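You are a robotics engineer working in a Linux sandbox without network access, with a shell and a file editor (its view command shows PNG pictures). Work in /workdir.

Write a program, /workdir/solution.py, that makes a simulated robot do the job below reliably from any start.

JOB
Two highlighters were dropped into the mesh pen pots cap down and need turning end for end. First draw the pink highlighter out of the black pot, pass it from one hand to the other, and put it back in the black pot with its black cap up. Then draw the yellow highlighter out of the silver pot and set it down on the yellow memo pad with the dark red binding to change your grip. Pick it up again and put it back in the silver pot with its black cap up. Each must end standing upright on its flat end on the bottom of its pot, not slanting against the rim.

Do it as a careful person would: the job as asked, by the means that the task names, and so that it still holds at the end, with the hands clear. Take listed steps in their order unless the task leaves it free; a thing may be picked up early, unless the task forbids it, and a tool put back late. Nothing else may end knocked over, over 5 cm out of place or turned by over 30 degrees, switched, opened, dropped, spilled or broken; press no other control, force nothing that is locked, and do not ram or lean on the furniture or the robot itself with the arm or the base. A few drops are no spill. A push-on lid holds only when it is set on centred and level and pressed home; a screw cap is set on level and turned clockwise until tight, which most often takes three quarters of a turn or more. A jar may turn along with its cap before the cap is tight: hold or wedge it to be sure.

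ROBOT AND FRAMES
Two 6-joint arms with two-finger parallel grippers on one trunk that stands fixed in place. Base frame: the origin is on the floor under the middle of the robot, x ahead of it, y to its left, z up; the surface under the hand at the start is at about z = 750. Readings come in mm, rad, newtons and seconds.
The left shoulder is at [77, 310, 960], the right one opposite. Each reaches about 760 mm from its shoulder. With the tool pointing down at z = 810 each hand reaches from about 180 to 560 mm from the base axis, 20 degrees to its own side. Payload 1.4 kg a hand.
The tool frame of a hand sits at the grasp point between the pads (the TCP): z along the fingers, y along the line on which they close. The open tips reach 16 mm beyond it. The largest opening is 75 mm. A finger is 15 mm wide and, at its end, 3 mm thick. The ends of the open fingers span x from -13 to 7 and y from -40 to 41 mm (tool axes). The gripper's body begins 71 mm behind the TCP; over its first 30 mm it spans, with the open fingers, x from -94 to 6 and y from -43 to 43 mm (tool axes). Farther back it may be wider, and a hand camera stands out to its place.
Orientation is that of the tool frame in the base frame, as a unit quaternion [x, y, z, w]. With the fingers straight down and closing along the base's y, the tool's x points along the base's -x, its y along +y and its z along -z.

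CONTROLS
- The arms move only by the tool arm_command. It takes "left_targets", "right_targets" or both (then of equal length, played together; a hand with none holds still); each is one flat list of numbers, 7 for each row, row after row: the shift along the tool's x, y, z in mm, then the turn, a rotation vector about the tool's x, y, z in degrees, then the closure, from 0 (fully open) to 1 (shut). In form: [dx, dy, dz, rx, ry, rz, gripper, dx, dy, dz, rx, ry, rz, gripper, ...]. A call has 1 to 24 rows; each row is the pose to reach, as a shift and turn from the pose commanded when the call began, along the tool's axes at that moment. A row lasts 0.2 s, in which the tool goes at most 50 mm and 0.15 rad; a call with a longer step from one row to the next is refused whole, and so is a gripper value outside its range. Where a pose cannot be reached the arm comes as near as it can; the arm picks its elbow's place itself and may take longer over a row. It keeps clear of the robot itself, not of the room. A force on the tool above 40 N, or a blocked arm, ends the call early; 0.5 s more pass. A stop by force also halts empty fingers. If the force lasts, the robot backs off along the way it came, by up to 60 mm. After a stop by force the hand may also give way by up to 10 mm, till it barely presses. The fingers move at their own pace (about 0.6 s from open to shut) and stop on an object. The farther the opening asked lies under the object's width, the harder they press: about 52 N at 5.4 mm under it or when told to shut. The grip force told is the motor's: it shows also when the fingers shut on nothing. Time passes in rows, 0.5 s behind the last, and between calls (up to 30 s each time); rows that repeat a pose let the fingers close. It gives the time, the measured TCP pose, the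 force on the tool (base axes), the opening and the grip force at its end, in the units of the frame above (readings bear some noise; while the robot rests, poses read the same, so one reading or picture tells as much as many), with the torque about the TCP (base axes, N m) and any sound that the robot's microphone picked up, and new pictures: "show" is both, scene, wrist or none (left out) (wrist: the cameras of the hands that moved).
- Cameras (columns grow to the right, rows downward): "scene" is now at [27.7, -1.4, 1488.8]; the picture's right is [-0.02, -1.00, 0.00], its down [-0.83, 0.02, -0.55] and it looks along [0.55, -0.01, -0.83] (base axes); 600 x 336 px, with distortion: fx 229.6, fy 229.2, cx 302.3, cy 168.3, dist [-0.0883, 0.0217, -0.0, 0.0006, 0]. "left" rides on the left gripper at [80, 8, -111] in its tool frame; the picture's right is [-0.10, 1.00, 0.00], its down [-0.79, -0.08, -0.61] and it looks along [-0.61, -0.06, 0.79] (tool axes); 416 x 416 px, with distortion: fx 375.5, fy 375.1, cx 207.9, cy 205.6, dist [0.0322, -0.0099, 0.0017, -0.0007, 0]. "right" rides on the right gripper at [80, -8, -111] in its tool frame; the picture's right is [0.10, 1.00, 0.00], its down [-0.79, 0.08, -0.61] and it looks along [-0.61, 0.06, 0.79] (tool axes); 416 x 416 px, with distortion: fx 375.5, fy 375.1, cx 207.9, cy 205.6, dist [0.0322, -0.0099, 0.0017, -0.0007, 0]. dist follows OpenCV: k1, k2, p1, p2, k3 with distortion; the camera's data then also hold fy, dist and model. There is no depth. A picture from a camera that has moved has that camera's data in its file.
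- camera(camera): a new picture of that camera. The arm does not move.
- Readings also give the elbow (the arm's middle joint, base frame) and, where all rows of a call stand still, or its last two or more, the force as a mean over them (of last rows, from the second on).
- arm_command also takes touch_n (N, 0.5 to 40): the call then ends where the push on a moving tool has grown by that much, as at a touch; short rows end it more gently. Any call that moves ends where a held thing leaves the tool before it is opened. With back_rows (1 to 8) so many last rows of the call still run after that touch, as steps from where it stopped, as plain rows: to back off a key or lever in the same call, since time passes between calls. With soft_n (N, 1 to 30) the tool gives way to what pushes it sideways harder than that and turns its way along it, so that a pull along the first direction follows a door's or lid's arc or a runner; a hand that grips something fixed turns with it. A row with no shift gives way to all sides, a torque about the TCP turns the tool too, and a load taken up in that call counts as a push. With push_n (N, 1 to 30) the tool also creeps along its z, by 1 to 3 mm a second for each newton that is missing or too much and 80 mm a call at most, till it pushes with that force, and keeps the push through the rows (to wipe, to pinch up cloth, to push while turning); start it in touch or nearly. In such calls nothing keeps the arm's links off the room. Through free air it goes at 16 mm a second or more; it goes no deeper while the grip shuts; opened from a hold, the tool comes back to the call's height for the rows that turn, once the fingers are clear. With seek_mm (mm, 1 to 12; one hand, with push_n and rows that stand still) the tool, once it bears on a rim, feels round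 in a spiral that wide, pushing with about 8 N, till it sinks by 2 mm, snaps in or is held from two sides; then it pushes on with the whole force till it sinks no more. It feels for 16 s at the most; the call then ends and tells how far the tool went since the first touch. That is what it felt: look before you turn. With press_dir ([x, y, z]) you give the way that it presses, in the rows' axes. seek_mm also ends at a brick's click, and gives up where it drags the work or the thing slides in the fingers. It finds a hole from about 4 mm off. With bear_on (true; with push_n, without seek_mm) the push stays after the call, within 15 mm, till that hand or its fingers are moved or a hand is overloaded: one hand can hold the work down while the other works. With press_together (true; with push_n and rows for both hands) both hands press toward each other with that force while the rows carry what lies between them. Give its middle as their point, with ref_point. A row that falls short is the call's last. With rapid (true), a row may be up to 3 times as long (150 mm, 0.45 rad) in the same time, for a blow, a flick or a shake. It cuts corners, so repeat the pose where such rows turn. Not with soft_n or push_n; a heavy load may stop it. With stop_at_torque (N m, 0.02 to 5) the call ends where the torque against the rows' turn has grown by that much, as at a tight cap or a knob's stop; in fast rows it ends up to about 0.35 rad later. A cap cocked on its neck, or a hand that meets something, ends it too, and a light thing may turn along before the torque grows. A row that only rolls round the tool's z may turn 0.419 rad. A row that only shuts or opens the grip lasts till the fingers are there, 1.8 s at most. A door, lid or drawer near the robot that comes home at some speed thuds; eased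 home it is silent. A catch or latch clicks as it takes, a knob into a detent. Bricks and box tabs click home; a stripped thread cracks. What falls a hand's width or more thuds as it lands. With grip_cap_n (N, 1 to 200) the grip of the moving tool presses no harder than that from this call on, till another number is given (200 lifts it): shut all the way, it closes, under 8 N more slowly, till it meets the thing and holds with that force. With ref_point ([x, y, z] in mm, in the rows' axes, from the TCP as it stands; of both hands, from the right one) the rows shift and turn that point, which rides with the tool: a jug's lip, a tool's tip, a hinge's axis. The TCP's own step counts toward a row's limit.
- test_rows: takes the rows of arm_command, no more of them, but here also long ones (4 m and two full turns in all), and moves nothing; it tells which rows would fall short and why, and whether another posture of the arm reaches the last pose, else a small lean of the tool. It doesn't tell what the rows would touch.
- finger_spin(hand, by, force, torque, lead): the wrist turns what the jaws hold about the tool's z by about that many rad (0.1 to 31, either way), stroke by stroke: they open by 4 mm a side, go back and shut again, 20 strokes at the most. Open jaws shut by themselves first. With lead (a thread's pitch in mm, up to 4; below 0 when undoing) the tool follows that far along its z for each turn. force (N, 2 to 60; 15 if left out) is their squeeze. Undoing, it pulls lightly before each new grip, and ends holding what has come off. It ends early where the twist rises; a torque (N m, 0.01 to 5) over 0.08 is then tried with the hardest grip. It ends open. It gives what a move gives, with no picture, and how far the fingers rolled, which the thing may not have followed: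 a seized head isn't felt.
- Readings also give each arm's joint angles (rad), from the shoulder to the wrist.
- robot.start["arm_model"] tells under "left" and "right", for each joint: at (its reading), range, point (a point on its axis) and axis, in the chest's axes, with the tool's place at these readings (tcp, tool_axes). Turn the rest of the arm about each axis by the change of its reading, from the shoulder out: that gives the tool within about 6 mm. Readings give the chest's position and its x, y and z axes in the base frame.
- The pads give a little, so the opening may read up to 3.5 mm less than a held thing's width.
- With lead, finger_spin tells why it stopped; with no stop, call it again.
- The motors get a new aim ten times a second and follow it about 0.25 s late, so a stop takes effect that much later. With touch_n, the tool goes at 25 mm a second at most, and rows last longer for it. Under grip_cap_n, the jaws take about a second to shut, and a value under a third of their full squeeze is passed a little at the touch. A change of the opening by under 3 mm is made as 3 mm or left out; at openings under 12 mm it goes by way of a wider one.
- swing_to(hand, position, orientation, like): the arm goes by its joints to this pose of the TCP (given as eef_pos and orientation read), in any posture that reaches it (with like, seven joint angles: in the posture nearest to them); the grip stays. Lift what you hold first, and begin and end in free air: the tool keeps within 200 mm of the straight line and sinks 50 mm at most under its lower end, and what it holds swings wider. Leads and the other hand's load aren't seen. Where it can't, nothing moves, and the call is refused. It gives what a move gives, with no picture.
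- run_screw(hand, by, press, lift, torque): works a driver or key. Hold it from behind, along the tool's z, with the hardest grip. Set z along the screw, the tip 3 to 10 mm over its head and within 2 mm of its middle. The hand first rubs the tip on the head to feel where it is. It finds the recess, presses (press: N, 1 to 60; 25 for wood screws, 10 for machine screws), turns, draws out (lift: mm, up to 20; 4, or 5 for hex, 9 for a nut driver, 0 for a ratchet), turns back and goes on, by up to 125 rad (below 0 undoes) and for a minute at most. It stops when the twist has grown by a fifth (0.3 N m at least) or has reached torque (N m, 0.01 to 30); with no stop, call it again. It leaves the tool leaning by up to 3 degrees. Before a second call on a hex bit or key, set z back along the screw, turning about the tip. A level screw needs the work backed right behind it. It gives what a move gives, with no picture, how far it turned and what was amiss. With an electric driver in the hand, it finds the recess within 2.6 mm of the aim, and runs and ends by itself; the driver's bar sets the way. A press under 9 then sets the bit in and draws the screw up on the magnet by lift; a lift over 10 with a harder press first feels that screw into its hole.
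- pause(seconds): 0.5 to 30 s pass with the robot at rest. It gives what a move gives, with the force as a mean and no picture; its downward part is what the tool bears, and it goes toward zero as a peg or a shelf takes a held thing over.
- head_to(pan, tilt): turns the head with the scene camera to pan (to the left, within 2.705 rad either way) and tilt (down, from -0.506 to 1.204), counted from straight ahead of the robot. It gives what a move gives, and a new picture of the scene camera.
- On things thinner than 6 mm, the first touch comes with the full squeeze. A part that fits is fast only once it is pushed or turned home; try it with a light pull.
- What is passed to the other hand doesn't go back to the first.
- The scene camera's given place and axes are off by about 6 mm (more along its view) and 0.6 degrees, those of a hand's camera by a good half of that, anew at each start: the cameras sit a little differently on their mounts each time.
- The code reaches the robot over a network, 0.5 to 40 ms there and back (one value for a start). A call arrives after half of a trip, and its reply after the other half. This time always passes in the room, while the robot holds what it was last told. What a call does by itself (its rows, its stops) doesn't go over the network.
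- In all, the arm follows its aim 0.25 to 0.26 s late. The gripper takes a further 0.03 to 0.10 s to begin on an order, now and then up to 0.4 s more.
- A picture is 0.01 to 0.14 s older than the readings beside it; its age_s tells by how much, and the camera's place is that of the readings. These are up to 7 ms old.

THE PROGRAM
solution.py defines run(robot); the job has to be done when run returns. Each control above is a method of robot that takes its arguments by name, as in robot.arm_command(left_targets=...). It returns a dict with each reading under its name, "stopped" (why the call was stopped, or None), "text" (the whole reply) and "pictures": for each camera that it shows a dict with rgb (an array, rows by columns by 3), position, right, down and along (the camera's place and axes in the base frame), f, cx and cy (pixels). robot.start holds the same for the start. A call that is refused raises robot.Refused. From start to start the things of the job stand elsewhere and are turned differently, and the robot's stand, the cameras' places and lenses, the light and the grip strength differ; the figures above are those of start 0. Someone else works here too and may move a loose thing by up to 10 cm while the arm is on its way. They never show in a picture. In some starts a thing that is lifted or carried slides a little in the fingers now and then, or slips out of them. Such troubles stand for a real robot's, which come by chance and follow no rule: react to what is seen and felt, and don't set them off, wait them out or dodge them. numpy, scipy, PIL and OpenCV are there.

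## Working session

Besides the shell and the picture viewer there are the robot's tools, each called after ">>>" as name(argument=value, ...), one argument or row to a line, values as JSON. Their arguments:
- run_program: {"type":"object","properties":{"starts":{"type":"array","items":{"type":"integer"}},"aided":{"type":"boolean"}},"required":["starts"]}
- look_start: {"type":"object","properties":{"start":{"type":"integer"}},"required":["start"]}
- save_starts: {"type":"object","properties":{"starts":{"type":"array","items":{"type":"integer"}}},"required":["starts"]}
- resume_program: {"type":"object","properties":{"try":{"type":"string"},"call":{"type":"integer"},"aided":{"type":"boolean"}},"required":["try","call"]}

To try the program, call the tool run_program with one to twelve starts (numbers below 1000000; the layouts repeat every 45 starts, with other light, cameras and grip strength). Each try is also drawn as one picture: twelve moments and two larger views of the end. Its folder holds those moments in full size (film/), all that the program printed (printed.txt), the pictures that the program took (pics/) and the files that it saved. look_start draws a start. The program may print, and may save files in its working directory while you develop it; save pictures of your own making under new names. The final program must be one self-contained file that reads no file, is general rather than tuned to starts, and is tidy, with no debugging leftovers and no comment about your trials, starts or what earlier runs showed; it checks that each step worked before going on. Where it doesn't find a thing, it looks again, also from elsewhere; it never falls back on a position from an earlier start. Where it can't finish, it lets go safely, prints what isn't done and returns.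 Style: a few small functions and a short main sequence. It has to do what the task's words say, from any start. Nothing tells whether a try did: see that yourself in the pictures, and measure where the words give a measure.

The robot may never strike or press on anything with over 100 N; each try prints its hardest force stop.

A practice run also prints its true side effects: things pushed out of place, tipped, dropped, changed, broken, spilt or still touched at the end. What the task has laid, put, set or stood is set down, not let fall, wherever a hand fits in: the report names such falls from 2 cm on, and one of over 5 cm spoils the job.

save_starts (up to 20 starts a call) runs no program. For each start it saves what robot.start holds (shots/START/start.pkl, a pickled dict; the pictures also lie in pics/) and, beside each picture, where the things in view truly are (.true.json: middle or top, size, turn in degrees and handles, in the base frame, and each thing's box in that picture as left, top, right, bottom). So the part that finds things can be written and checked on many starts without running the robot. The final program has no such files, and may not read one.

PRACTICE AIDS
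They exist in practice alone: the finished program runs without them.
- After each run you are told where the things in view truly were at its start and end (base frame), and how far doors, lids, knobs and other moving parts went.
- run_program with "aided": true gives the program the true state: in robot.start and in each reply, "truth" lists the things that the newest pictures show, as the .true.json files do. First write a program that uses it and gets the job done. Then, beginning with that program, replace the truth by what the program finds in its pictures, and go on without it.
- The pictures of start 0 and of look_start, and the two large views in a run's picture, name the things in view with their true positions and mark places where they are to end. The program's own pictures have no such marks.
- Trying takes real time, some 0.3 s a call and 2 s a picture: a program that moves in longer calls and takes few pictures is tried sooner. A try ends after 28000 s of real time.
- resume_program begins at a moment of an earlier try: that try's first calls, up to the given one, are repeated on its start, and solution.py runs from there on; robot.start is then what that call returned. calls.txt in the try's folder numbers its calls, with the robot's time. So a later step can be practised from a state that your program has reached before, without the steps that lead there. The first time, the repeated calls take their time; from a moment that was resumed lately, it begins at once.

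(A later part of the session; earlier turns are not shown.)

>>> run_program(
  starts=[368,413,458,67,68,69,70,71,72,75],
)

```text
start 368: the program ran to its end; ended at 400 s after 281 calls; force stops 0; side effects: none; picture: runs/031_start368/film.png
truly, at the start (base frame, mm): highlighter middle [610.0, 258.0, 816.0], turned -163.0 degrees; highlighter middle [554.0, 3.0, 815.0], turned -19.0 degrees; memo pad middle [457.0, 166.0, 754.0], turned -89.0 degrees; pen pot spare top [550.0, -4.0, 754.0], turned 151.0 degrees; artificial flower bunch middle [357.0, 561.0, 852.0], turned 4.0 degrees; flower pot middle [373.0, 578.0, 781.0], turned 4.0 degrees; marker cap middle [492.0, 565.0, 862.0], turned 83.0 degrees; marker cap middle [506.0, 565.0, 862.0], turned 90.0 degrees; marker cap middle [503.0, 607.0, 861.0], turned 180.0 degrees; black-capped marker middle [493.0, 546.0, 814.0], turned 83.0 degrees; blue-capped marker middle [506.0, 546.0, 814.0], turned 90.0 degrees; red-capped marker middle [504.0, 588.0, 814.0], turned 180.0 degrees; pen pot middle [550.0, -4.0, 799.0], turned 151.0 degrees; highlighter cap middle [542.0, -19.0, 773.0], turned -19.0 degrees; ballpoint cap middle [591.0, 509.0, 865.0], turned 90.0 degrees; pen stand middle [550.0, 559.0, 791.0], turned 0.0 degrees
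truly, at the end (base frame, mm): highlighter middle [608.0, 269.0, 815.0], turned -165.0 degrees; pen pot top [608.0, 268.0, 754.0], turned -169.0 degrees; highlighter middle [549.0, -2.0, 815.0], turned 36.0 degrees; memo pad middle [457.0, 166.0, 754.0], turned -89.0 degrees; artificial flower bunch middle [357.0, 561.0, 852.0], turned 4.0 degrees; marker cap middle [492.0, 565.0, 862.0], turned 83.0 degrees; marker cap middle [506.0, 565.0, 862.0], turned 90.0 degrees; flower pot middle [373.0, 578.0, 781.0], turned 4.0 degrees; ballpoint cap middle [591.0, 509.0, 865.0], turned 90.0 degrees; highlighter cap middle [608.0, 269.0, 864.0], turned -165.0 degrees; ballpoint pen middle [591.0, 527.0, 816.0], turned 90.0 degrees; pen stand middle [550.0, 559.0, 791.0], turned 0.0 degrees; ballpoint pen middle [607.0, 527.0, 816.0], turned 22.0 degrees; pen pot middle [608.0, 268.0, 799.0], turned -169.0 degrees
[123] Setback: left arm: stopped in row 9 (left hand): the held thing left the tool; the commanded pose is now the measured one
[279] Both highlighters stand cap up in their pots.

start 413: the program ran to its end; ended at 405 s after 294 calls; force stops 0; side effects: none; picture: runs/031_start413/film.png
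truly, at the start (base frame, mm): highlighter middle [610.0, 258.0, 816.0], turned -163.0 degrees; pen pot top [607.0, 267.0, 754.0], turned -162.0 degrees; highlighter middle [554.0, 3.0, 815.0], turned -19.0 degrees; memo pad middle [457.0, 166.0, 754.0], turned -89.0 degrees; pen pot spare top [550.0, -4.0, 754.0], turned 151.0 degrees; artificial flower bunch middle [357.0, 561.0, 852.0], turned 4.0 degrees; pen pot middle [550.0, -4.0, 799.0], turned 151.0 degrees; highlighter cap middle [542.0, -19.0, 773.0], turned -19.0 degrees; pen pot middle [607.0, 267.0, 799.0], turned -162.0 degrees; highlighter cap middle [602.0, 282.0, 773.0], turned -163.0 degrees; marker cap middle [492.0, 565.0, 862.0], turned 83.0 degrees; marker cap middle [506.0, 565.0, 862.0], turned 90.0 degrees; flower pot middle [373.0, 578.0, 781.0], turned 4.0 degrees; blue-capped marker middle [506.0, 546.0, 814.0], turned 90.0 degrees; red-capped marker middle [504.0, 588.0, 814.0], turned 180.0 degrees
truly, at the end (base frame, mm): highlighter middle [605.0, 264.0, 815.0], turned -116.0 degrees; pen pot top [607.0, 265.0, 754.0], turned -167.0 degrees; highlighter middle [550.0, -6.0, 815.0], turned 36.0 degrees; memo pad middle [457.0, 166.0, 754.0], turned -89.0 degrees; pen pot spare top [551.0, -5.0, 754.0], turned 150.0 degrees; artificial flower bunch middle [357.0, 561.0, 852.0], turned 4.0 degrees; marker cap middle [492.0, 565.0, 862.0], turned 83.0 degrees; marker cap middle [506.0, 565.0, 862.0], turned 90.0 degrees; flower pot middle [373.0, 578.0, 781.0], turned 4.0 degrees; ballpoint cap middle [591.0, 509.0, 865.0], turned 90.0 degrees; highlighter cap middle [605.0, 264.0, 864.0], turned -116.0 degrees; ballpoint cap middle [611.0, 509.0, 865.0], turned 22.0 degrees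; ballpoint cap middle [614.0, 545.0, 862.0], turned 8.0 degrees; ballpoint pen middle [591.0, 527.0, 816.0], turned 90.0 degrees; pen stand middle [550.0, 559.0, 791.0], turned 0.0 degrees; ballpoint pen middle [607.0, 527.0, 816.0], turned 22.0 degrees
[292] Both highlighters stand cap up in their pots.

start 458: the program ran to its end; ended at 377 s after 271 calls; force stops 0; side effects: none; picture: runs/031_start458/film.png
truly, at the start (base frame, mm): highlighter middle [610.0, 258.0, 816.0], turned -163.0 degrees; pen pot top [607.0, 267.0, 754.0], turned -162.0 degrees; highlighter middle [554.0, 3.0, 815.0], turned -19.0 degrees; memo pad middle [457.0, 166.0, 754.0], turned -89.0 degrees; pen pot spare top [550.0, -4.0, 754.0], turned 151.0 degrees; artificial flower bunch middle [357.0, 561.0, 852.0], turned 4.0 degrees; pen pot middle [550.0, -4.0, 799.0], turned 151.0 degrees; highlighter cap middle [542.0, -19.0, 773.0], turned -19.0 degrees; pen pot middle [607.0, 267.0, 799.0], turned -162.0 degrees; highlighter cap middle [602.0, 282.0, 773.0], turned -163.0 degrees; marker cap middle [492.0, 565.0, 862.0], turned 83.0 degrees; marker cap middle [506.0, 565.0, 862.0], turned 90.0 degrees; flower pot middle [373.0, 578.0, 781.0], turned 4.0 degrees; blue-capped marker middle [506.0, 546.0, 814.0], turned 90.0 degrees; ballpoint cap middle [591.0, 509.0, 865.0], turned 90.0 degrees; red-capped marker middle [504.0, 588.0, 814.0], turned 180.0 degrees
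truly, at the end (base frame, mm): highlighter middle [606.0, 266.0, 815.0], turned 175.0 degrees; highlighter middle [546.0, -7.0, 815.0], turned 43.0 degrees; memo pad middle [465.0, 176.0, 754.0], turned -89.0 degrees; pen pot spare top [550.0, -4.0, 754.0], turned 151.0 degrees; artificial flower bunch middle [357.0, 561.0, 852.0], turned 4.0 degrees; flower pot middle [373.0, 578.0, 781.0], turned 4.0 degrees; ballpoint cap middle [591.0, 509.0, 865.0], turned 90.0 degrees; highlighter cap middle [606.0, 266.0, 864.0], turned 175.0 degrees; pen stand middle [550.0, 559.0, 791.0], turned 0.0 degrees; pen pot middle [608.0, 267.0, 799.0], turned -160.0 degrees
[269] Both highlighters stand cap up in their pots.

start 67: the program ran to its end; ended at 289 s after 209 calls; force stops 0; side effects: none; picture: runs/031_start67/film.png
truly, at the start (base frame, mm): highlighter middle [518.0, 254.0, 816.0], turned -17.0 degrees; highlighter middle [393.0, -70.0, 815.0], turned -103.0 degrees; memo pad middle [350.0, 100.0, 754.0], turned 104.0 degrees; pen pot spare top [385.0, -67.0, 754.0], turned 66.0 degrees; pen pot middle [385.0, -67.0, 799.0], turned 66.0 degrees; highlighter cap middle [370.0, -60.0, 773.0], turned -103.0 degrees; pen pot middle [516.0, 245.0, 799.0], turned -17.0 degrees; highlighter cap middle [512.0, 230.0, 773.0], turned -17.0 degrees; artificial flower bunch middle [307.0, 511.0, 852.0], turned 4.0 degrees; marker cap middle [442.0, 515.0, 862.0], turned 83.0 degrees; marker cap middle [456.0, 515.0, 862.0], turned 90.0 degrees; ballpoint cap middle [541.0, 459.0, 865.0], turned 90.0 degrees; blue-capped marker middle [456.0, 496.0, 814.0], turned 90.0 degrees; ballpoint cap middle [561.0, 459.0, 865.0], turned 22.0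 degrees; flower pot middle [323.0, 528.0, 781.0], turned 4.0 degrees; ballpoint cap middle [541.0, 495.0, 862.0], turned 89.0 degrees
truly, at the end (base frame, mm): highlighter middle [519.0, 241.0, 815.0], turned 79.0 degrees; highlighter middle [384.0, -68.0, 815.0], turned -4.0 degrees; memo pad middle [350.0, 100.0, 754.0], turned 104.0 degrees; artificial flower bunch middle [307.0, 511.0, 852.0], turned 4.0 degrees; marker cap middle [442.0, 515.0, 862.0], turned 83.0 degrees; marker cap middle [453.0, 557.0, 861.0], turned 180.0 degrees; black-capped marker middle [443.0, 496.0, 814.0], turned 83.0 degrees; ballpoint cap middle [541.0, 459.0, 865.0], turned 90.0 degrees; flower pot middle [323.0, 528.0, 781.0], turned 4.0 degrees; highlighter cap middle [519.0, 241.0, 864.0], turned 79.0 degrees; ballpoint cap middle [541.0, 495.0, 862.0], turned 89.0 degrees; ballpoint cap middle [561.0, 459.0, 865.0], turned 22.0 degrees; red-capped marker middle [454.0, 538.0, 814.0], turned 180.0 degrees; ballpoint cap middle [564.0, 495.0, 862.0], turned 8.0 degrees; pen stand middle [500.0, 509.0, 791.0], turned 0.0 degrees; pen pot middle [516.0, 244.0, 799.0], turned -18.0 degrees
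[207] Both highlighters stand cap up in their pots.

start 68: the program ran to its end; ended at 279 s after 197 calls; force stops 0; side effects: none; picture: runs/031_start68/film.png
truly, at the start (base frame, mm): highlighter middle [490.0, 64.0, 816.0], turned 104.0 degrees; pen pot top [499.0, 66.0, 754.0], turned 105.0 degrees; highlighter middle [446.0, -105.0, 815.0], turned 129.0 degrees; memo pad middle [339.0, 77.0, 754.0], turned -47.0 degrees; pen pot spare top [453.0, -101.0, 754.0], turned -62.0 degrees; pen pot middle [453.0, -101.0, 799.0], turned -62.0 degrees; highlighter cap middle [468.0, -93.0, 773.0], turned 129.0 degrees; pen pot middle [499.0, 66.0, 799.0], turned 105.0 degrees; highlighter cap middle [514.0, 71.0, 773.0], turned 104.0 degrees; artificial flower bunch middle [307.0, 511.0, 852.0], turned 4.0 degrees; blue-capped marker middle [456.0, 496.0, 814.0], turned 90.0 degrees; ruled sheet middle [635.0, -280.0, 750.0], its own corners [[569.0, -170.0, 750.0], [554.0, -380.0, 750.0], [701.0, -390.0, 750.0], [716.0, -180.0, 750.0]], 100% lying open; flower pot middle [323.0, 528.0, 781.0], turned 4.0 degrees
truly, at the end (base frame, mm): highlighter middle [496.0, 65.0, 815.0], turned 93.0 degrees; pen pot top [498.0, 66.0, 754.0], turned 104.0 degrees; highlighter middle [453.0, -103.0, 815.0], turned 82.0 degrees; memo pad middle [339.0, 77.0, 754.0], turned -47.0 degrees; pen pot spare top [455.0, -104.0, 754.0], turned -68.0 degrees; artificial flower bunch middle [307.0, 511.0, 852.0], turned 4.0 degrees; marker cap middle [442.0, 515.0, 862.0], turned 83.0 degrees; marker cap middle [453.0, 557.0, 861.0], turned 180.0 degrees; ballpoint cap middle [541.0, 459.0, 865.0], turned 90.0 degrees; flower pot middle [323.0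, 528.0, 781.0], turned 4.0 degrees; ballpoint cap middle [541.0, 495.0, 862.0], turned 89.0 degrees; red-capped marker middle [454.0, 538.0, 814.0], turned 180.0 degrees; pen stand middle [500.0, 509.0, 791.0], turned 0.0 degrees; highlighter cap middle [453.0, -103.0, 864.0], turned 82.0 degrees; pen pot middle [455.0, -104.0, 799.0], turned -68.0 degrees; highlighter cap middle [496.0, 65.0, 864.0], turned 93.0 degrees
[195] Both highlighters stand cap up in their pots.

start 69: the program ran to its end; ended at 453 s after 350 calls; force stops 0; side effects: none; picture: runs/031_start69/film.png
truly, at the start (base frame, mm): highlighter middle [530.0, 117.0, 816.0], turned 31.0 degrees; pen pot top [535.0, 109.0, 754.0], turned 31.0 degrees; highlighter middle [450.0, -138.0, 815.0], turned -169.0 degrees; memo pad middle [366.0, 106.0, 754.0], turned 1.0 degrees; pen pot spare top [450.0, -130.0, 754.0], turned 0.0 degrees; pen pot middle [450.0, -130.0, 799.0], turned 0.0 degrees; highlighter cap middle [450.0, -113.0, 773.0], turned -169.0 degrees; pen pot middle [535.0, 109.0, 799.0], turned 31.0 degrees; highlighter cap middle [544.0, 96.0, 773.0], turned 31.0 degrees; artificial flower bunch middle [307.0, 511.0, 852.0], turned 4.0 degrees; ballpoint cap middle [541.0, 459.0, 865.0], turned 90.0 degrees; marker cap middle [442.0, 515.0, 862.0], turned 83.0 degrees; marker cap middle [456.0, 515.0, 862.0], turned 90.0 degrees; black-capped marker middle [443.0, 496.0, 814.0], turned 83.0 degrees; blue-capped marker middle [456.0, 496.0, 814.0], turned 90.0 degrees; ballpoint cap middle [561.0, 459.0, 865.0], turned 22.0 degrees
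truly, at the end (base frame, mm): highlighter middle [547.0, 109.0, 815.0], turned 106.0 degrees; pen pot top [546.0, 110.0, 754.0], turned 36.0 degrees; highlighter middle [447.0, -132.0, 815.0], turned -125.0 degrees; memo pad middle [366.0, 106.0, 754.0], turned 1.0 degrees; pen pot spare top [449.0, -130.0, 754.0], turned 1.0 degrees; artificial flower bunch middle [307.0, 511.0, 852.0], turned 4.0 degrees; marker cap middle [442.0, 515.0, 862.0], turned 83.0 degrees; marker cap middle [456.0, 515.0, 862.0], turned 90.0 degrees; marker cap middle [453.0, 557.0, 861.0], turned 180.0 degrees; ballpoint cap middle [541.0, 459.0, 865.0], turned 90.0 degrees; blue-capped marker middle [456.0, 496.0, 814.0], turned 90.0 degrees; flower pot middle [323.0, 528.0, 781.0], turned 4.0 degrees; red-capped marker middle [454.0, 538.0, 814.0], turned 180.0 degrees; highlighter cap middle [447.0, -132.0, 864.0], turned -125.0 degrees; pen stand middle [500.0, 509.0, 791.0], turned 0.0 degrees; pen pot middle [449.0, -130.0, 799.0], turned 1.0 degrees
[169] Setback: left arm: the pen slipped out
[190] Setback: left arm: the pen slipped out
[224] Setback: the yellow pen does not show in the hand
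[233] Setback: there is no way to set the yellow pen down
[268] Setback: right arm: the pen slipped out
[348] Both highlighters stand cap up in their pots.

start 70: the program ran to its end; ended at 276 s after 200 calls; force stops 0; side effects: none; picture: runs/031_start70/film.png
truly, at the start (base frame, mm): highlighter middle [428.0, 221.0, 816.0], turned 1.0 degrees; pen pot top [428.0, 212.0, 754.0], turned 1.0 degrees; highlighter middle [370.0, -92.0, 815.0], turned -168.0 degrees; memo pad middle [338.0, 71.0, 754.0], turned -97.0 degrees; pen pot spare top [370.0, -84.0, 754.0], turned 1.0 degrees; artificial flower bunch middle [257.0, 561.0, 852.0], turned 4.0 degrees; marker cap middle [392.0, 565.0, 862.0], turned 83.0 degrees; marker cap middle [406.0, 565.0, 862.0], turned 90.0 degrees; pen pot middle [370.0, -84.0, 799.0], turned 1.0 degrees; flower pot middle [273.0, 578.0, 781.0], turned 4.0 degrees; marker cap middle [403.0, 607.0, 861.0], turned 180.0 degrees; highlighter cap middle [369.0, -67.0, 773.0], turned -168.0 degrees; black-capped marker middle [393.0, 546.0, 814.0], turned 83.0 degrees; blue-capped marker middle [406.0, 546.0, 814.0], turned 90.0 degrees; red-capped marker middle [404.0, 588.0, 814.0], turned 180.0 degrees; ballpoint cap middle [491.0, 509.0, 865.0], turned 90.0 degrees
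truly, at the end (base frame, mm): highlighter middle [429.0, 211.0, 815.0], turned 102.0 degrees; pen pot top [428.0, 212.0, 754.0], turned 1.0 degrees; highlighter middle [374.0, -81.0, 815.0], turned -4.0 degrees; memo pad middle [338.0, 71.0, 754.0], turned -97.0 degrees; pen pot spare top [370.0, -84.0, 754.0], turned 1.0 degrees; highlighter cap middle [429.0, 211.0, 864.0], turned 102.0 degrees; marker cap middle [392.0, 565.0, 862.0], turned 83.0 degrees; artificial flower bunch middle [257.0, 561.0, 852.0], turned 4.0 degrees; marker cap middle [406.0, 565.0, 862.0], turned 90.0 degrees; ballpoint cap middle [491.0, 545.0, 862.0], turned 89.0 degrees; blue-capped marker middle [406.0, 546.0, 814.0], turned 90.0 degrees; marker cap middle [403.0, 607.0, 861.0], turned 180.0 degrees; pen pot middle [428.0, 212.0, 799.0], turned 1.0 degrees; red-capped marker middle [404.0, 588.0, 814.0], turned 180.0 degrees; flower pot middle [273.0, 578.0, 781.0], turned 4.0 degrees; pen stand middle [450.0, 559.0, 791.0], turned 0.0 degrees
[198] Both highlighters stand cap up in their pots.

start 71: the program ran to its end; ended at 283 s after 209 calls; force stops 0; side effects: none; picture: runs/031_start71/film.png
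truly, at the start (base frame, mm): highlighter middle [502.0, 150.0, 816.0], turned 12.0 degrees; pen pot top [504.0, 141.0, 754.0], turned 12.0 degrees; highlighter middle [453.0, -77.0, 815.0], turned 88.0 degrees; memo pad middle [273.0, -124.0, 754.0], turned 81.0 degrees; pen pot spare top [461.0, -79.0, 754.0], turned -102.0 degrees; pen pot middle [461.0, -79.0, 799.0], turned -102.0 degrees; pen pot middle [504.0, 141.0, 799.0], turned 12.0 degrees; highlighter cap middle [477.0, -82.0, 773.0], turned 88.0 degrees; highlighter cap middle [508.0, 126.0, 773.0], turned 12.0 degrees; ballpoint cap middle [491.0, 409.0, 865.0], turned 90.0 degrees; artificial flower bunch middle [257.0, 461.0, 852.0], turned 4.0 degrees; ballpoint cap middle [511.0, 409.0, 865.0], turned 22.0 degrees; marker cap middle [392.0, 465.0, 862.0], turned 83.0 degrees; marker cap middle [406.0, 465.0, 862.0], turned 90.0 degrees; black-capped marker middle [393.0, 446.0, 814.0], turned 83.0 degrees; blue-capped marker middle [406.0, 446.0, 814.0], turned 90.0 degrees
truly, at the end (base frame, mm): highlighter middle [501.0, 141.0, 815.0], turned 143.0 degrees; pen pot top [504.0, 141.0, 754.0], turned 12.0 degrees; highlighter middle [460.0, -80.0, 815.0], turned -166.0 degrees; memo pad middle [273.0, -124.0, 754.0], turned 81.0 degrees; pen pot spare top [459.0, -79.0, 754.0], turned -103.0 degrees; marker cap middle [392.0, 465.0, 862.0], turned 83.0 degrees; artificial flower bunch middle [257.0, 461.0, 852.0], turned 4.0 degrees; marker cap middle [406.0, 465.0, 862.0], turned 90.0 degrees; marker cap middle [403.0, 507.0, 861.0], turned 180.0 degrees; ballpoint cap middle [491.0, 409.0, 865.0], turned 90.0 degrees; ballpoint cap middle [491.0, 445.0, 862.0], turned 89.0 degrees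; black-capped marker middle [393.0, 446.0, 814.0], turned 83.0 degrees; ballpoint cap middle [511.0, 409.0, 865.0], turned 22.0 degrees; blue-capped marker middle [406.0, 446.0, 814.0], turned 90.0 degrees; ballpoint cap middle [514.0, 445.0, 862.0], turned 8.0 degrees; red-capped marker middle [404.0, 488.0, 814.0], turned 180.0 degrees
[207] Both highlighters stand cap up in their pots.

start 72: the program ran to its end; ended at 333 s after 245 calls; force stops 0; side effects: none; picture: runs/031_start72/film.png
truly, at the start (base frame, mm): highlighter middle [482.0, 198.0, 816.0], turned 77.0 degrees; pen pot top [491.0, 196.0, 754.0], turned 78.0 degrees; highlighter middle [450.0, -138.0, 815.0], turned -169.0 degrees; memo pad middle [340.0, 66.0, 754.0], turned 108.0 degrees; artificial flower bunch middle [307.0, 511.0, 852.0], turned 4.0 degrees; flower pot middle [323.0, 528.0, 781.0], turned 4.0 degrees; marker cap middle [442.0, 515.0, 862.0], turned 83.0 degrees; marker cap middle [456.0, 515.0, 862.0], turned 90.0 degrees; pen pot middle [450.0, -130.0, 799.0], turned 0.0 degrees; marker cap middle [453.0, 557.0, 861.0], turned 180.0 degrees; highlighter cap middle [450.0, -113.0, 773.0], turned -169.0 degrees; black-capped marker middle [443.0, 496.0, 814.0], turned 83.0 degrees; blue-capped marker middle [456.0, 496.0, 814.0], turned 90.0 degrees; red-capped marker middle [454.0, 538.0, 814.0], turned 180.0 degrees; ballpoint cap middle [541.0, 459.0, 865.0], turned 90.0 degrees; ballpoint cap middle [541.0, 495.0, 862.0], turned 89.0 degrees
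truly, at the end (base frame, mm): highlighter middle [490.0, 194.0, 815.0], turned 94.0 degrees; pen pot top [490.0, 196.0, 754.0], turned 78.0 degrees; highlighter middle [445.0, -133.0, 815.0], turned 5.0 degrees; memo pad middle [340.0, 66.0, 754.0], turned 108.0 degrees; artificial flower bunch middle [307.0, 511.0, 852.0], turned 4.0 degrees; marker cap middle [442.0, 515.0, 862.0], turned 83.0 degrees; marker cap middle [456.0, 515.0, 862.0], turned 90.0 degrees; marker cap middle [453.0, 557.0, 861.0], turned 180.0 degrees; ballpoint cap middle [541.0, 459.0, 865.0], turned 90.0 degrees; blue-capped marker middle [456.0, 496.0, 814.0], turned 90.0 degrees; flower pot middle [323.0, 528.0, 781.0], turned 4.0 degrees; highlighter cap middle [490.0, 194.0, 864.0], turned 94.0 degrees; red-capped marker middle [454.0, 538.0, 814.0], turned 180.0 degrees; highlighter cap middle [445.0, -133.0, 864.0], turned 5.0 degrees; pen stand middle [500.0, 509.0, 791.0], turned 0.0 degrees; pen pot middle [490.0, 196.0, 799.0], turned 78.0 degrees
[243] Both highlighters stand cap up in their pots.

start 75: the program ran to its end; ended at 286 s after 204 calls; force stops 0; side effects: none; picture: runs/031_start75/film.png
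truly, at the start (base frame, mm): highlighter middle [531.0, 136.0, 816.0], turned 66.0 degrees; pen pot top [539.0, 133.0, 754.0], turned 67.0 degrees; highlighter middle [500.0, -88.0, 815.0], turned -169.0 degrees; memo pad middle [368.0, 64.0, 754.0], turned 51.0 degrees; pen pot spare top [500.0, -80.0, 754.0], turned 0.0 degrees; artificial flower bunch middle [357.0, 561.0, 852.0], turned 4.0 degrees; flower pot middle [373.0, 578.0, 781.0], turned 4.0 degrees; marker cap middle [492.0, 565.0, 862.0], turned 83.0 degrees; marker cap middle [506.0, 565.0, 862.0], turned 90.0 degrees; marker cap middle [503.0, 607.0, 861.0], turned 180.0 degrees; black-capped marker middle [493.0, 546.0, 814.0], turned 83.0 degrees; pen pot middle [500.0, -80.0, 799.0], turned 0.0 degrees; blue-capped marker middle [506.0, 546.0, 814.0], turned 90.0 degrees; highlighter cap middle [500.0, -63.0, 773.0], turned -169.0 degrees; red-capped marker middle [504.0, 588.0, 814.0], turned 180.0 degrees; ballpoint cap middle [591.0, 509.0, 865.0], turned 90.0 degrees
truly, at the end (base frame, mm): highlighter middle [539.0, 131.0, 815.0], turned 110.0 degrees; pen pot top [536.0, 134.0, 754.0], turned 68.0 degrees; highlighter middle [500.0, -80.0, 815.0], turned 35.0 degrees; memo pad middle [368.0, 64.0, 754.0], turned 51.0 degrees; artificial flower bunch middle [357.0, 561.0, 852.0], turned 4.0 degrees; marker cap middle [506.0, 565.0, 862.0], turned 90.0 degrees; flower pot middle [373.0, 578.0, 781.0], turned 4.0 degrees; ballpoint cap middle [591.0, 509.0, 865.0], turned 90.0 degrees; highlighter cap middle [539.0, 131.0, 864.0], turned 110.0 degrees; pen stand middle [550.0, 559.0, 791.0], turned 0.0 degrees; highlighter cap middle [500.0, -80.0, 864.0], turned 35.0 degrees;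 pen pot middle [536.0, 134.0, 799.0], turned 68.0 degrees; pen pot middle [500.0, -80.0, 799.0], turned 0.0 degrees
[202] Both highlighters stand cap up in their pots.
```

```bash
cd /workdir/runs; awk '/LAY/{n++} n>=1' 031_start69/trace.txt | grep -v "glide\| grip .* gap [12][0-9]\.\|share 0.[345].*ax.*-\?0\. \]" | cut -c1-165 | sed -n 1,140p
```

```text
[137 177s] LAY left yellow
[147 190s]  grip left 40.0 gap 40.3
[148 192s] LOCATE pad
[151 194s]  fit 60 pad share 0.96 moved [ 0.9  0.6 -0.   0.1 -0.3 -0. ] [355.9 105.6 750. ]
[151 194s] LOCATE yellow
[157 202s]  fit 61 yellow share 0.91 moved [-0.8 -0.  -0.  -0.   0.4  0. ] mid[353.4 103.7 765.2] ax[24.9 96.8  0.8] tilt 89.6
[157 202s] PICK yellow
[157 202s]  plan grip the yellow pen 2.5 [0, 31, 18]
[157 202s] CLOSE_ON left alpha 60.0 skew 0.0 end [-10.3   0.    4.5] cap mid[353.4 103.7 765.5] ax[24.9 96.9  0. ] tilt 90.0
[165 213s]  fit 67 yellow share 0.45 moved [-0.1  0.3  0.2 -0.   0.  -0. ] mid[351.3 102.3 765.5] ax[25.  96.8  0.1] tilt 90.0
[169 218s] STOPPED stopped in row 5 (left hand): the held thing left the tool; the commanded pose is now the measured one
[169 218s] PRINT Setback: left arm: the pen slipped out
[169 218s] RECOVER
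[169 218s] LOCATE yellow
[178 230s]  fit 69 yellow share 0.92 moved [-0.7  0.   0.   0.   0.4 -0. ] mid[353.9 104.  765.2] ax[26.  96.6  0.7] tilt 89.6
[178 230s] PICK yellow
[178 230s]  plan grip the yellow pen 2.5 [0, 31, 18]
[178 230s] CLOSE_ON left alpha 60.0 skew 0.0 end [-10.3   0.    4.5] cap mid[353.9 104.  765.5] ax[26.  96.6  0. ] tilt 90.0
[190 246s] STOPPED stopped in row 8 (left hand): the held thing left the tool; the commanded pose is now the measured one
[190 246s] PRINT Setback: left arm: the pen slipped out
[190 246s] RECOVER
[190 246s] LOCATE yellow
[199 257s]  fit 77 yellow share 0.90 moved [-0.6  0.   0.  -0.   0.2  0. ] mid[358.7 159.2 765.1] ax[16.9 98.6  0.3] tilt 89.8
[199 257s] PICK yellow
[199 257s]  plan grip the yellow pen 1.3 [0, 33, 18]
[199 257s] CLOSE_ON left alpha 75.0 skew 0.0 end [-11.6   0.    0.6] cap mid[358.7 159.2 765.5] ax[16.9 98.6  0. ] tilt 90.0
[210 271s]  fit 84 yellow share 0.43 moved [-0.8  0.1  0.1  0.  -0.   0. ] mid[357.7 159.2 764.7] ax[16.4 98.6 -0.1] tilt 90.0
[216 279s] STAND left yellow
[222 289s]  fit 85 silver pot share 0.63 moved [ 2.9 -0.  -0.1 -0.2 -0.   0. ] [ 432.9 -135.   749.9]
[224 290s]  fit 86 yellow share 0.10 moved [ 6.4 -1.5 -3.8 -0.3 -1.9  0. ] mid[ 431.2 -136.1  924.1] ax[  0.3   2.6 100. ] tilt 1.5
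[224 290s]  fit 88 yellow share 0.09 moved [ 2.5 -1.6  1.6 -0.4 -0.5  0. ] mid[ 430.3 -133.9  923.5] ax[  1.2   0.3 100. ] tilt 0.7
[224 290s] PRINT Setback: the yellow pen does not show in the hand
[224 290s] RECOVER
[224 290s] STAND left yellow
[231 298s]  fit 90 silver pot share 0.62 moved [-0.3  1.1  0.1 -0.1 -0.  -0. ] [ 434.7 -133.9  750.1]
[233 299s]  fit 91 yellow share 0.09 moved [ 7.8 -1.6 -3.4 -0.5 -1.6  0. ] mid[ 431.2 -138.9  925.2] ax[  0.5   2.3 100. ] tilt 1.4
[233 299s]  fit 93 yellow share 0.56 moved [13.7 -2.  -7.2  0.2 -4.3  0. ] mid[ 448.8 -181.6  945.5] ax[-27.8  75.8  59. ] tilt 53.8
[233 299s]  held left alpha 20.7 skew 0.2 end [-2.3  0.5  2.9] cap
[233 299s] PRINT Setback: there is no way to set the yellow pen down
[233 299s] RECOVER
[233 299s] PUT_ASIDE left yellow
[233 299s]  plan let go 815.4 [3353]
[233 299s] LAY left yellow
[243 313s]  grip left 40.0 gap 39.7
[244 315s] LOCATE pad
[247 318s]  fit 95 pad share 1.00 moved [-1.5 -1.8  0.3  0.3  0.3  0. ] [353.5 103.2 750.3]
[247 318s] LOCATE yellow
[255 329s]  fit 96 yellow share 0.88 moved [ 0.7 -0.   0.   0.  -0.7 -0. ] mid[ 530.3 -213.4  757.4] ax[ -0.5 100.   -1.2] tilt 90.7
[255 329s] PICK yellow
[255 329s]  plan grip the yellow pen 14.8 [1, 34, 0]
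[255 329s] CLOSE_ON right alpha 75.0 skew 0.0 end [-8.7  0.   8.4] flat mid[ 530.3 -213.4  757.5] ax[ -0.5 100.    0. ] tilt 90.0
[261 341s]  fit 100 yellow share 0.50 moved [-0.4  0.4  1.3  0.  -0.  -0. ] mid[ 529.9 -213.4  757.2] ax[ -0.4 100.   -0.1] tilt 90.0
[264 344s]  fit 102 yellow share 0.53 moved [-0.5 -2.2  0.6  0.  -0.   0. ] mid[ 529.6 -212.8  756.9] ax[ -0.5 100.   -0.1] tilt 90.1
[264 344s]  fit 103 yellow share 0.49 moved [-4.4  0.3 -1.8  0.   0.  -0. ] mid[ 529.9 -214.7  752.5] ax[ -0.6 100.   -0.1] tilt 90.0
[268 350s] STOPPED stopped in row 5 (right hand): the held thing left the tool; the commanded pose is now the measured one
[268 350s] PRINT Setback: right arm: the pen slipped out
[268 350s] RECOVER
[268 350s] LOCATE yellow
[271 354s]  match yellow 0.42 
[277 362s]  fit 104 yellow share 0.83 moved [ 0.7  0.   0.   0.  -0.7 -0.3] mid[ 529.5 -219.1  757.4] ax[ -2.7 100.   -1.2] tilt 90.7
[277 362s] PICK yellow
[277 362s]  plan grip the yellow pen 14.8 [1, 38, 0]
[277 362s] CLOSE_ON right alpha 90.0 skew 0.0 end [-9.  0. 11.] flat mid[ 529.5 -219.1  757.5] ax[ -2.7 100.    0. ] tilt 90.0
[283 371s]  fit 108 yellow share 0.50 moved [-1.5 -1.9  2.2  0.1 -0.   0. ] mid[ 528.4 -215.8  755.5] ax[ -3.1 100.   -0.1] tilt 90.0
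[283 371s]  fit 109 yellow share 0.51 moved [-6.2  0.2 -3.8  0.1  0.   0. ] mid[ 528.7 -219.6  749.3] ax[-3.2 99.9 -0.1] tilt 90.0
[286 374s]  fit 110 yellow share 0.41 moved [-0.   0.8  0.   0.2 -0.1 -0. ] mid[ 528.  -216.9  756. ] ax[-3.4 99.9 -0.2] tilt 90.1
[286 374s]  fit 111 yellow share 0.58 moved [-8.3  0.4 -6.6  0.1  0.   0. ] mid[ 528.4 -223.5  747.7] ax[-3.6 99.9 -0.1] tilt 90.1
[289 378s] HAND_OVER right yellow
[289 378s]  plan pass the pen 7.1 [1]
[291 382s] CLOSE_ON left alpha 40.0 skew 0.0 end [-7.4  0.  -6. ] cap mid[342.5 -98.2 910.9] ax[27.9 69.1 66.7] tilt 48.2
[295 386s]  fit 112 yellow share 0.42 moved [ 0.4  0.2  1.1 -0.4 -0.4 -0. ] mid[342.3 -97.6 911. ] ax[29.1 69.7 65.5] tilt 49.0
[295 386s]  fit 114 yellow share 0.42 moved [ 0.4  0.2  1.1 -0.4 -0.4 -0. ] mid[342.3 -97.6 911. ] ax[29.1 69.7 65.5] tilt 49.0
[295 386s]  held right alpha 89.6 skew 0.4 end [-7.9  0.2 10.6] flat
[298 390s]  fit 116 yellow share 0.43 moved [ 0.5  0.5  0.7 -0.5  0.1 -0. ] mid[342.3 -97.6 911.4] ax[29.4 69.5 65.6] tilt 49.0
[298 390s]  fit 118 yellow share 0.43 moved [ 0.5  0.5  0.7 -0.5  0.1 -0. ] mid[342.3 -97.6 911.4] ax[29.4 69.5 65.6] tilt 49.0
[298 390s]  held right alpha 89.8 skew 0.5 end [-7.2  0.5 10.2] flat
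[301 393s]  fit 120 yellow share 0.44 moved [-0.6  0.4 -1.6 -0.4 -0.2 -0. ] mid[341.6 -98.1 909.8] ax[29.2 69.8 65.4] tilt 49.1
[301 393s]  fit 122 yellow share 0.45 moved [-0.9  0.4 -1.5 -0.4  2.3  0. ] mid[341.6 -98.1 909.8] ax[29.2 69.8 65.3] tilt 49.2
[301 393s]  held right alpha 89.6 skew 0.4 end [-8.8  0.4 10.8] flat
[306 398s]  grip right 50.0 gap 50.5
[309 404s] STAND left yellow
[314 410s]  fit 124 silver pot share 0.58 moved [-1.5 -4.9  0.8 -0.1 -0.1 -0. ] [ 433.5 -134.9  750.8]
[316 412s]  held left alpha 40.4 skew 0.3 end [-7.4 -0.5 -6.7] cap
[325 422s]  held left alpha 40.7 skew 0.0 end [-8.1 -0.4 -5.4] cap
[331 429s]  grip left 55.0 gap 54.6
[332 431s] LOCATE yellow
[337 437s]  fit 133 silver pot share 0.63 moved [-2.   0.  -0.2 -0.1 -0.   0. ] [ 433.  -135.   749.8]
[340 441s]  fit 134 silver pot share 0.58 moved [-1.8 -0.4  1.  -0.1 -0.1 -0. ] [ 433.2 -135.4  751. ]
[340 441s] LOCATE pink
[345 446s]  fit 137 black pot share 0.69 moved [ 0.1 -0.7  0.8 -0.  -0.1  0. ] [535.1 104.3 750.8]
[348 450s]  fit 138 black pot share 0.73 moved [ 0.4  0.7 -0.1  0.1 -0.   0. ] [535.4 105.7 749.9]
[348 450s]  fit 139 pink share 0.60 moved [-0.1 -0.  -0.3 -0.  -0.   0. ] mid[534.6 103.6 818. ] ax[ -1.1  -0.1 100. ] tilt 0.6
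[348 450s] PRINT Both highlighters stand cap up in their pots.
[350 453s] cpu 43.503611604
```

```bash
cd /workdir/runs; echo 72; grep "^\[[0-9]* [0-9]*s\] [A-Z]\|held\|pink share 0.[6-9]" 031_start72/trace.txt | cut -c1-150 | sed -n 3,50p; echo 458; grep -A22 CARRY_POT 031_start458/trace.txt | grep -v "fit.*pink" | cut -c1-120 | sed -n 1,46p
```

```text
72
[53 73s]  fit 16 pink share 0.74 moved [ 0.3 -0.8  0.8 -0.   0.  -0. ] mid[482.7 196.7 811.9] ax[ 49.9  -8.7 -86.2] tilt 149.5
[53 73s] PICK pink
[53 73s] CLOSE_ON left alpha -20.0 skew 0.0 end [4.4 0.  1.6] flat mid[482.7 196.7 812.4] ax[ 49.9  -8.7 -86.2] tilt 149.5
[56 78s]  fit 18 pink share 0.74 moved [-0.5  0.1  0.  -0.2  0.1 -0. ] mid[481.7 195.6 812. ] ax[ 50.   -9.1 -86.1] tilt 149.4
[56 78s]  fit 19 pink share 0.76 moved [-0.1 -0.1 -2.4 -0.1  0.1  0. ] mid[480.5 195.7 814.1] ax[ 50.1  -9.3 -86.1] tilt 149.4
[64 89s] HAND_OVER left pink
[66 92s] CLOSE_ON right alpha 75.0 skew 0.0 end [-11.6   0.    0.6] cap mid[469.9  50.4 981. ] ax[ 65.8 -69.3 -29.3] tilt 107.0
[70 97s]  held left alpha -20.5 skew -0.2 end [ 6.6 -0.1  1.8] flat
[73 100s]  held left alpha -20.5 skew -0.2 end [6.8 0.1 1.5] flat
[77 104s]  held left alpha -20.3 skew -0.1 end [6.5 0.1 0.5] flat
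[85 114s] STAND right pink
[92 123s]  held right alpha 75.0 skew -0.3 end [-12.2   0.1   0.9] cap
[97 129s]  held right alpha 75.1 skew -0.4 end [-12.5   0.2   1.5] cap
[104 138s] LOCATE pink
[112 151s]  fit 47 pink share 0.62 moved [-0.  -0.1 -0.4  0.  -0.   0. ] mid[488.  192.3 817.9] ax[ -0.4  -0.3 100. ] tilt 0.3
[112 151s] LOCATE yellow
[138 186s] PICK yellow
[140 191s] CLOSE_ON left alpha 90.0 skew 0.0 end [-9.  0. 11.] flat mid[ 440.7 -141.5  812.1] ax[  0.6  51.7 -85.6] tilt 148.9
[151 205s] LAY left yellow
[163 221s] LOCATE pad
[166 223s] LOCATE yellow
[175 237s] PICK yellow
[177 243s] CLOSE_ON left alpha 75.0 skew 0.0 end [-11.6   0.    7.6] cap mid[335.6  58.5 765.5] ax[21.4 97.7  0. ] tilt 90.0
[188 257s] STAND left yellow
[196 269s]  held left alpha 75.2 skew 0.2 end [-11.8  -0.5   7.7] cap
[200 274s]  held left alpha 74.9 skew -0.1 end [-12.1  -0.4   8.2] cap
[209 285s] LOCATE yellow
[235 322s] LOCATE pink
[243 330s]  fit 95 pink share 0.63 moved [-0.2  0.4 -0.2  0.  -0.   0. ] mid[486.9 189.9 818.1] ax[ -0.   -0.3 100. ] tilt 0.2
[243 330s] PRINT Both highlighters stand cap up in their pots.
458
[53 69s] CARRY_POT left pink
[53 69s] LOCATE black pot
[56 74s]  fit 18 black pot share 0.68 moved [-1.9  2.1  1.1  0.1 -0.1  0. ] [613.1 257.1 751.1]
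[56 74s]  plan carry the black pot 1.0 [0, 6]
[59 77s]  fit 19 black pot share 0.59 moved [-2.3  0.6  0.1  0.1 -0.1  0. ] [612.7 255.6 750.1]
[60 78s]  glide left miss [-2.1  0.   0.9 -0.  -0.3 -0.1] tol 3 at [596.3 295.1 867.6]
[65 84s]  glide left miss [ 0.1  0.2 -0.5  0.3  0.2  0.2] tol 1.5 at [608.8 295.1 845.9]
[66 85s]  grip left 0.0 gap 3.6
[71 91s]  glide left miss [ 0.3  0.9  0.2  0.   0.2 -0. ] tol 2 at [608.8 295.1 865.9]
[76 104s]  glide left miss [-0.2 -0.1  1.2 -0.3 -0.2 -0.2] tol 2 at [381.   68.  865.9]
[78 107s]  glide left miss [ 1.4  0.2  0.9 -0.2  0.3  0.2] tol 2 at [381.   68.  845.9]
[79 108s]  grip left 26 gap 26.5
[80 110s]  glide left miss [ 4.2  3.5  0.4 -0.8  0.9  0.7] tol 10 at [343.9  68.1 912.2]
[80 110s] LOCATE black pot
[83 112s]  fit 20 black pot share 0.50 moved [-3.6  2.   0.6 -0.  -0.   0. ] [386.4  27.  750.6]
[83 112s] LOCATE pink
[89 120s]  fit 21 black pot share 0.64 moved [ 2.1 -0.7 -1.4  0.   0.  -0. ] [382.1  29.3 748.6]
[92 123s]  fit 22 black pot share 0.61 moved [ 2.3 -1.8 -0.6 -0.1 -0.   0. ] [382.3  28.2 749.4]
[92 123s] PICK pink
[92 123s]  plan grip the pink pen 4.6 [1, 18, 18]
[92 123s] CLOSE_ON right alpha 0.0 skew 0.0 end [1. 0. 1.] flat mid[383.3  24.9 812.3] ax[-16.6  48.4 -85.9] tilt 149.2
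--
[108 145s] CARRY_POT left pink
[108 145s] LOCATE black pot
[113 153s]  fit 31 black pot share 0.60 moved [-1.6  2.   1.1 -0.1  0.  -0. ] [383.4  27.  751.1]
[113 153s]  plan carry the black pot 0.9 [0, 40]
[116 158s]  fit 32 black pot share 0.49 moved [-1.4  1.9 -0.3 -0.1  0.   0. ] [383.6  26.9 749.7]
[118 160s]  glide left miss [ 0.9  0.3 -1.4 -0.1  0.1 -0.2] tol 3 at [349.4   2.6 867.6]
[120 163s]  glide left miss [-1.  -0.3  0.   0.1 -0.1 -0.1] tol 1.5 at [360.2  -3.6 845.9]
[121 164s]  grip left 0.0 gap 3.8
[124 168s]  glide left miss [-1.1 -0.1 -1.2  0.3 -0.2 -0.1] tol 2 at [360.2  -3.6 865.9]
[129 181s]  glide left miss [-0.2  0.1  0.7 -0.  -0.3 -0. ] tol 2 at [588.8 224.3 865.9]
[131 184s]  glide left miss [ 0.8  0.   0.  -0.1  0.  -0. ] tol 2 at [588.8 224.3 845.9]
[132 185s]  grip left 26 gap 25.6
[133 186s]  glide left miss [ 2.7 -4.2 -2.6  0.6  1.2 -0.5] tol 10 at [557.  242.8 911.3]
[133 186s] LOCATE black pot
[136 190s]  fit 33 black pot share 0.69 moved [ 1.1 -1.2 -0.8  0.1  0.   0. ] [611.1 253.8 749.2]
[136 190s] HAND_OVER right pink
[136 190s]  plan pass the pen 5.8 [0]
[140 198s] CLOSE_ON left alpha 75.0 skew 0.0 end [-11.6   0.    0.6] cap mid[427.1 113.8 943.6] ax[ 38.6  82.5 -41.3] ti
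[144 202s]  held right alpha -1.8 skew -0.1 end [ 2.3 -0.  -0.9] flat
[145 204s]  glide left miss [-0.9 -0.3  0.9 -0.1  0.   0. ] tol 3 at [436.8 179.5 944.9]
```

```bash
cd /workdir; ls; ls dev dev/src runs | head -120; wc -l dev/src/*.py dev/core.py
```

```text
dev
pics
runs
shots
solution.py
start0
dev:
__pycache__
build.sh
cal.pkl
cam.py
cases.py
col.py
core.py
e1.py
e2.py
ed.py
f1.py
final_v1.py
g.py
kin.py
kin0.py
l0.png
last.py
last_025.png
mm.py
mock.py
mont.py
mv.py
pm.py
pm2.py
pm3.py
pmall.sh
potdata.pkl
r0.png
scenes0.png
scenes12.png
scenes24.png
scenes36.png
solution_wrap.py
src
summ.py
summ.txt
summ2.py
t1.py
t10.py
t11.py
t12.py
t13.py
t14.py
t15.py
t16.py
t17.py
t18.py
t19.py
t2.py
t20.py
t21.py
t22.py
t23.py
t3.py
t4.py
t5.py
t6.py
t7.py
t8.py
t9.py
v1.py
v2.py
v3.py
v4.py
v5.py
v6.py
vis.py
wrap.py
wrap_ev.py
z.png

dev/src:
a_geometry.py
b_vision.py
c_arms.py
d_desk.py
e_looking.py
f_steps.py
g_main.py

runs:
002_start1
005_start0
006_start0
007_start16
007_start27
007_start42
007_start7
008_start16
008_start27
008_start7
009_start1
009_start11
010_start11
011_start1
011_start11
012_start1
012_start11
013_start0
013_start2
013_start3
013_start4
013_start5
013_start6
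013_start8
013_start9
014_start2
015_start3
015_start8
016_start10
016_start12
016_start13
016_start14
016_start15
016_start2
016_start3
016_start8
017_start1017
017_start2018
    99 dev/src/a_geometry.py
   234 dev/src/b_vision.py
   202 dev/src/c_arms.py
   137 dev/src/d_desk.py
   269 dev/src/e_looking.py
   307 dev/src/f_steps.py
    85 dev/src/g_main.py
  1333 dev/core.py
  2666 total
```

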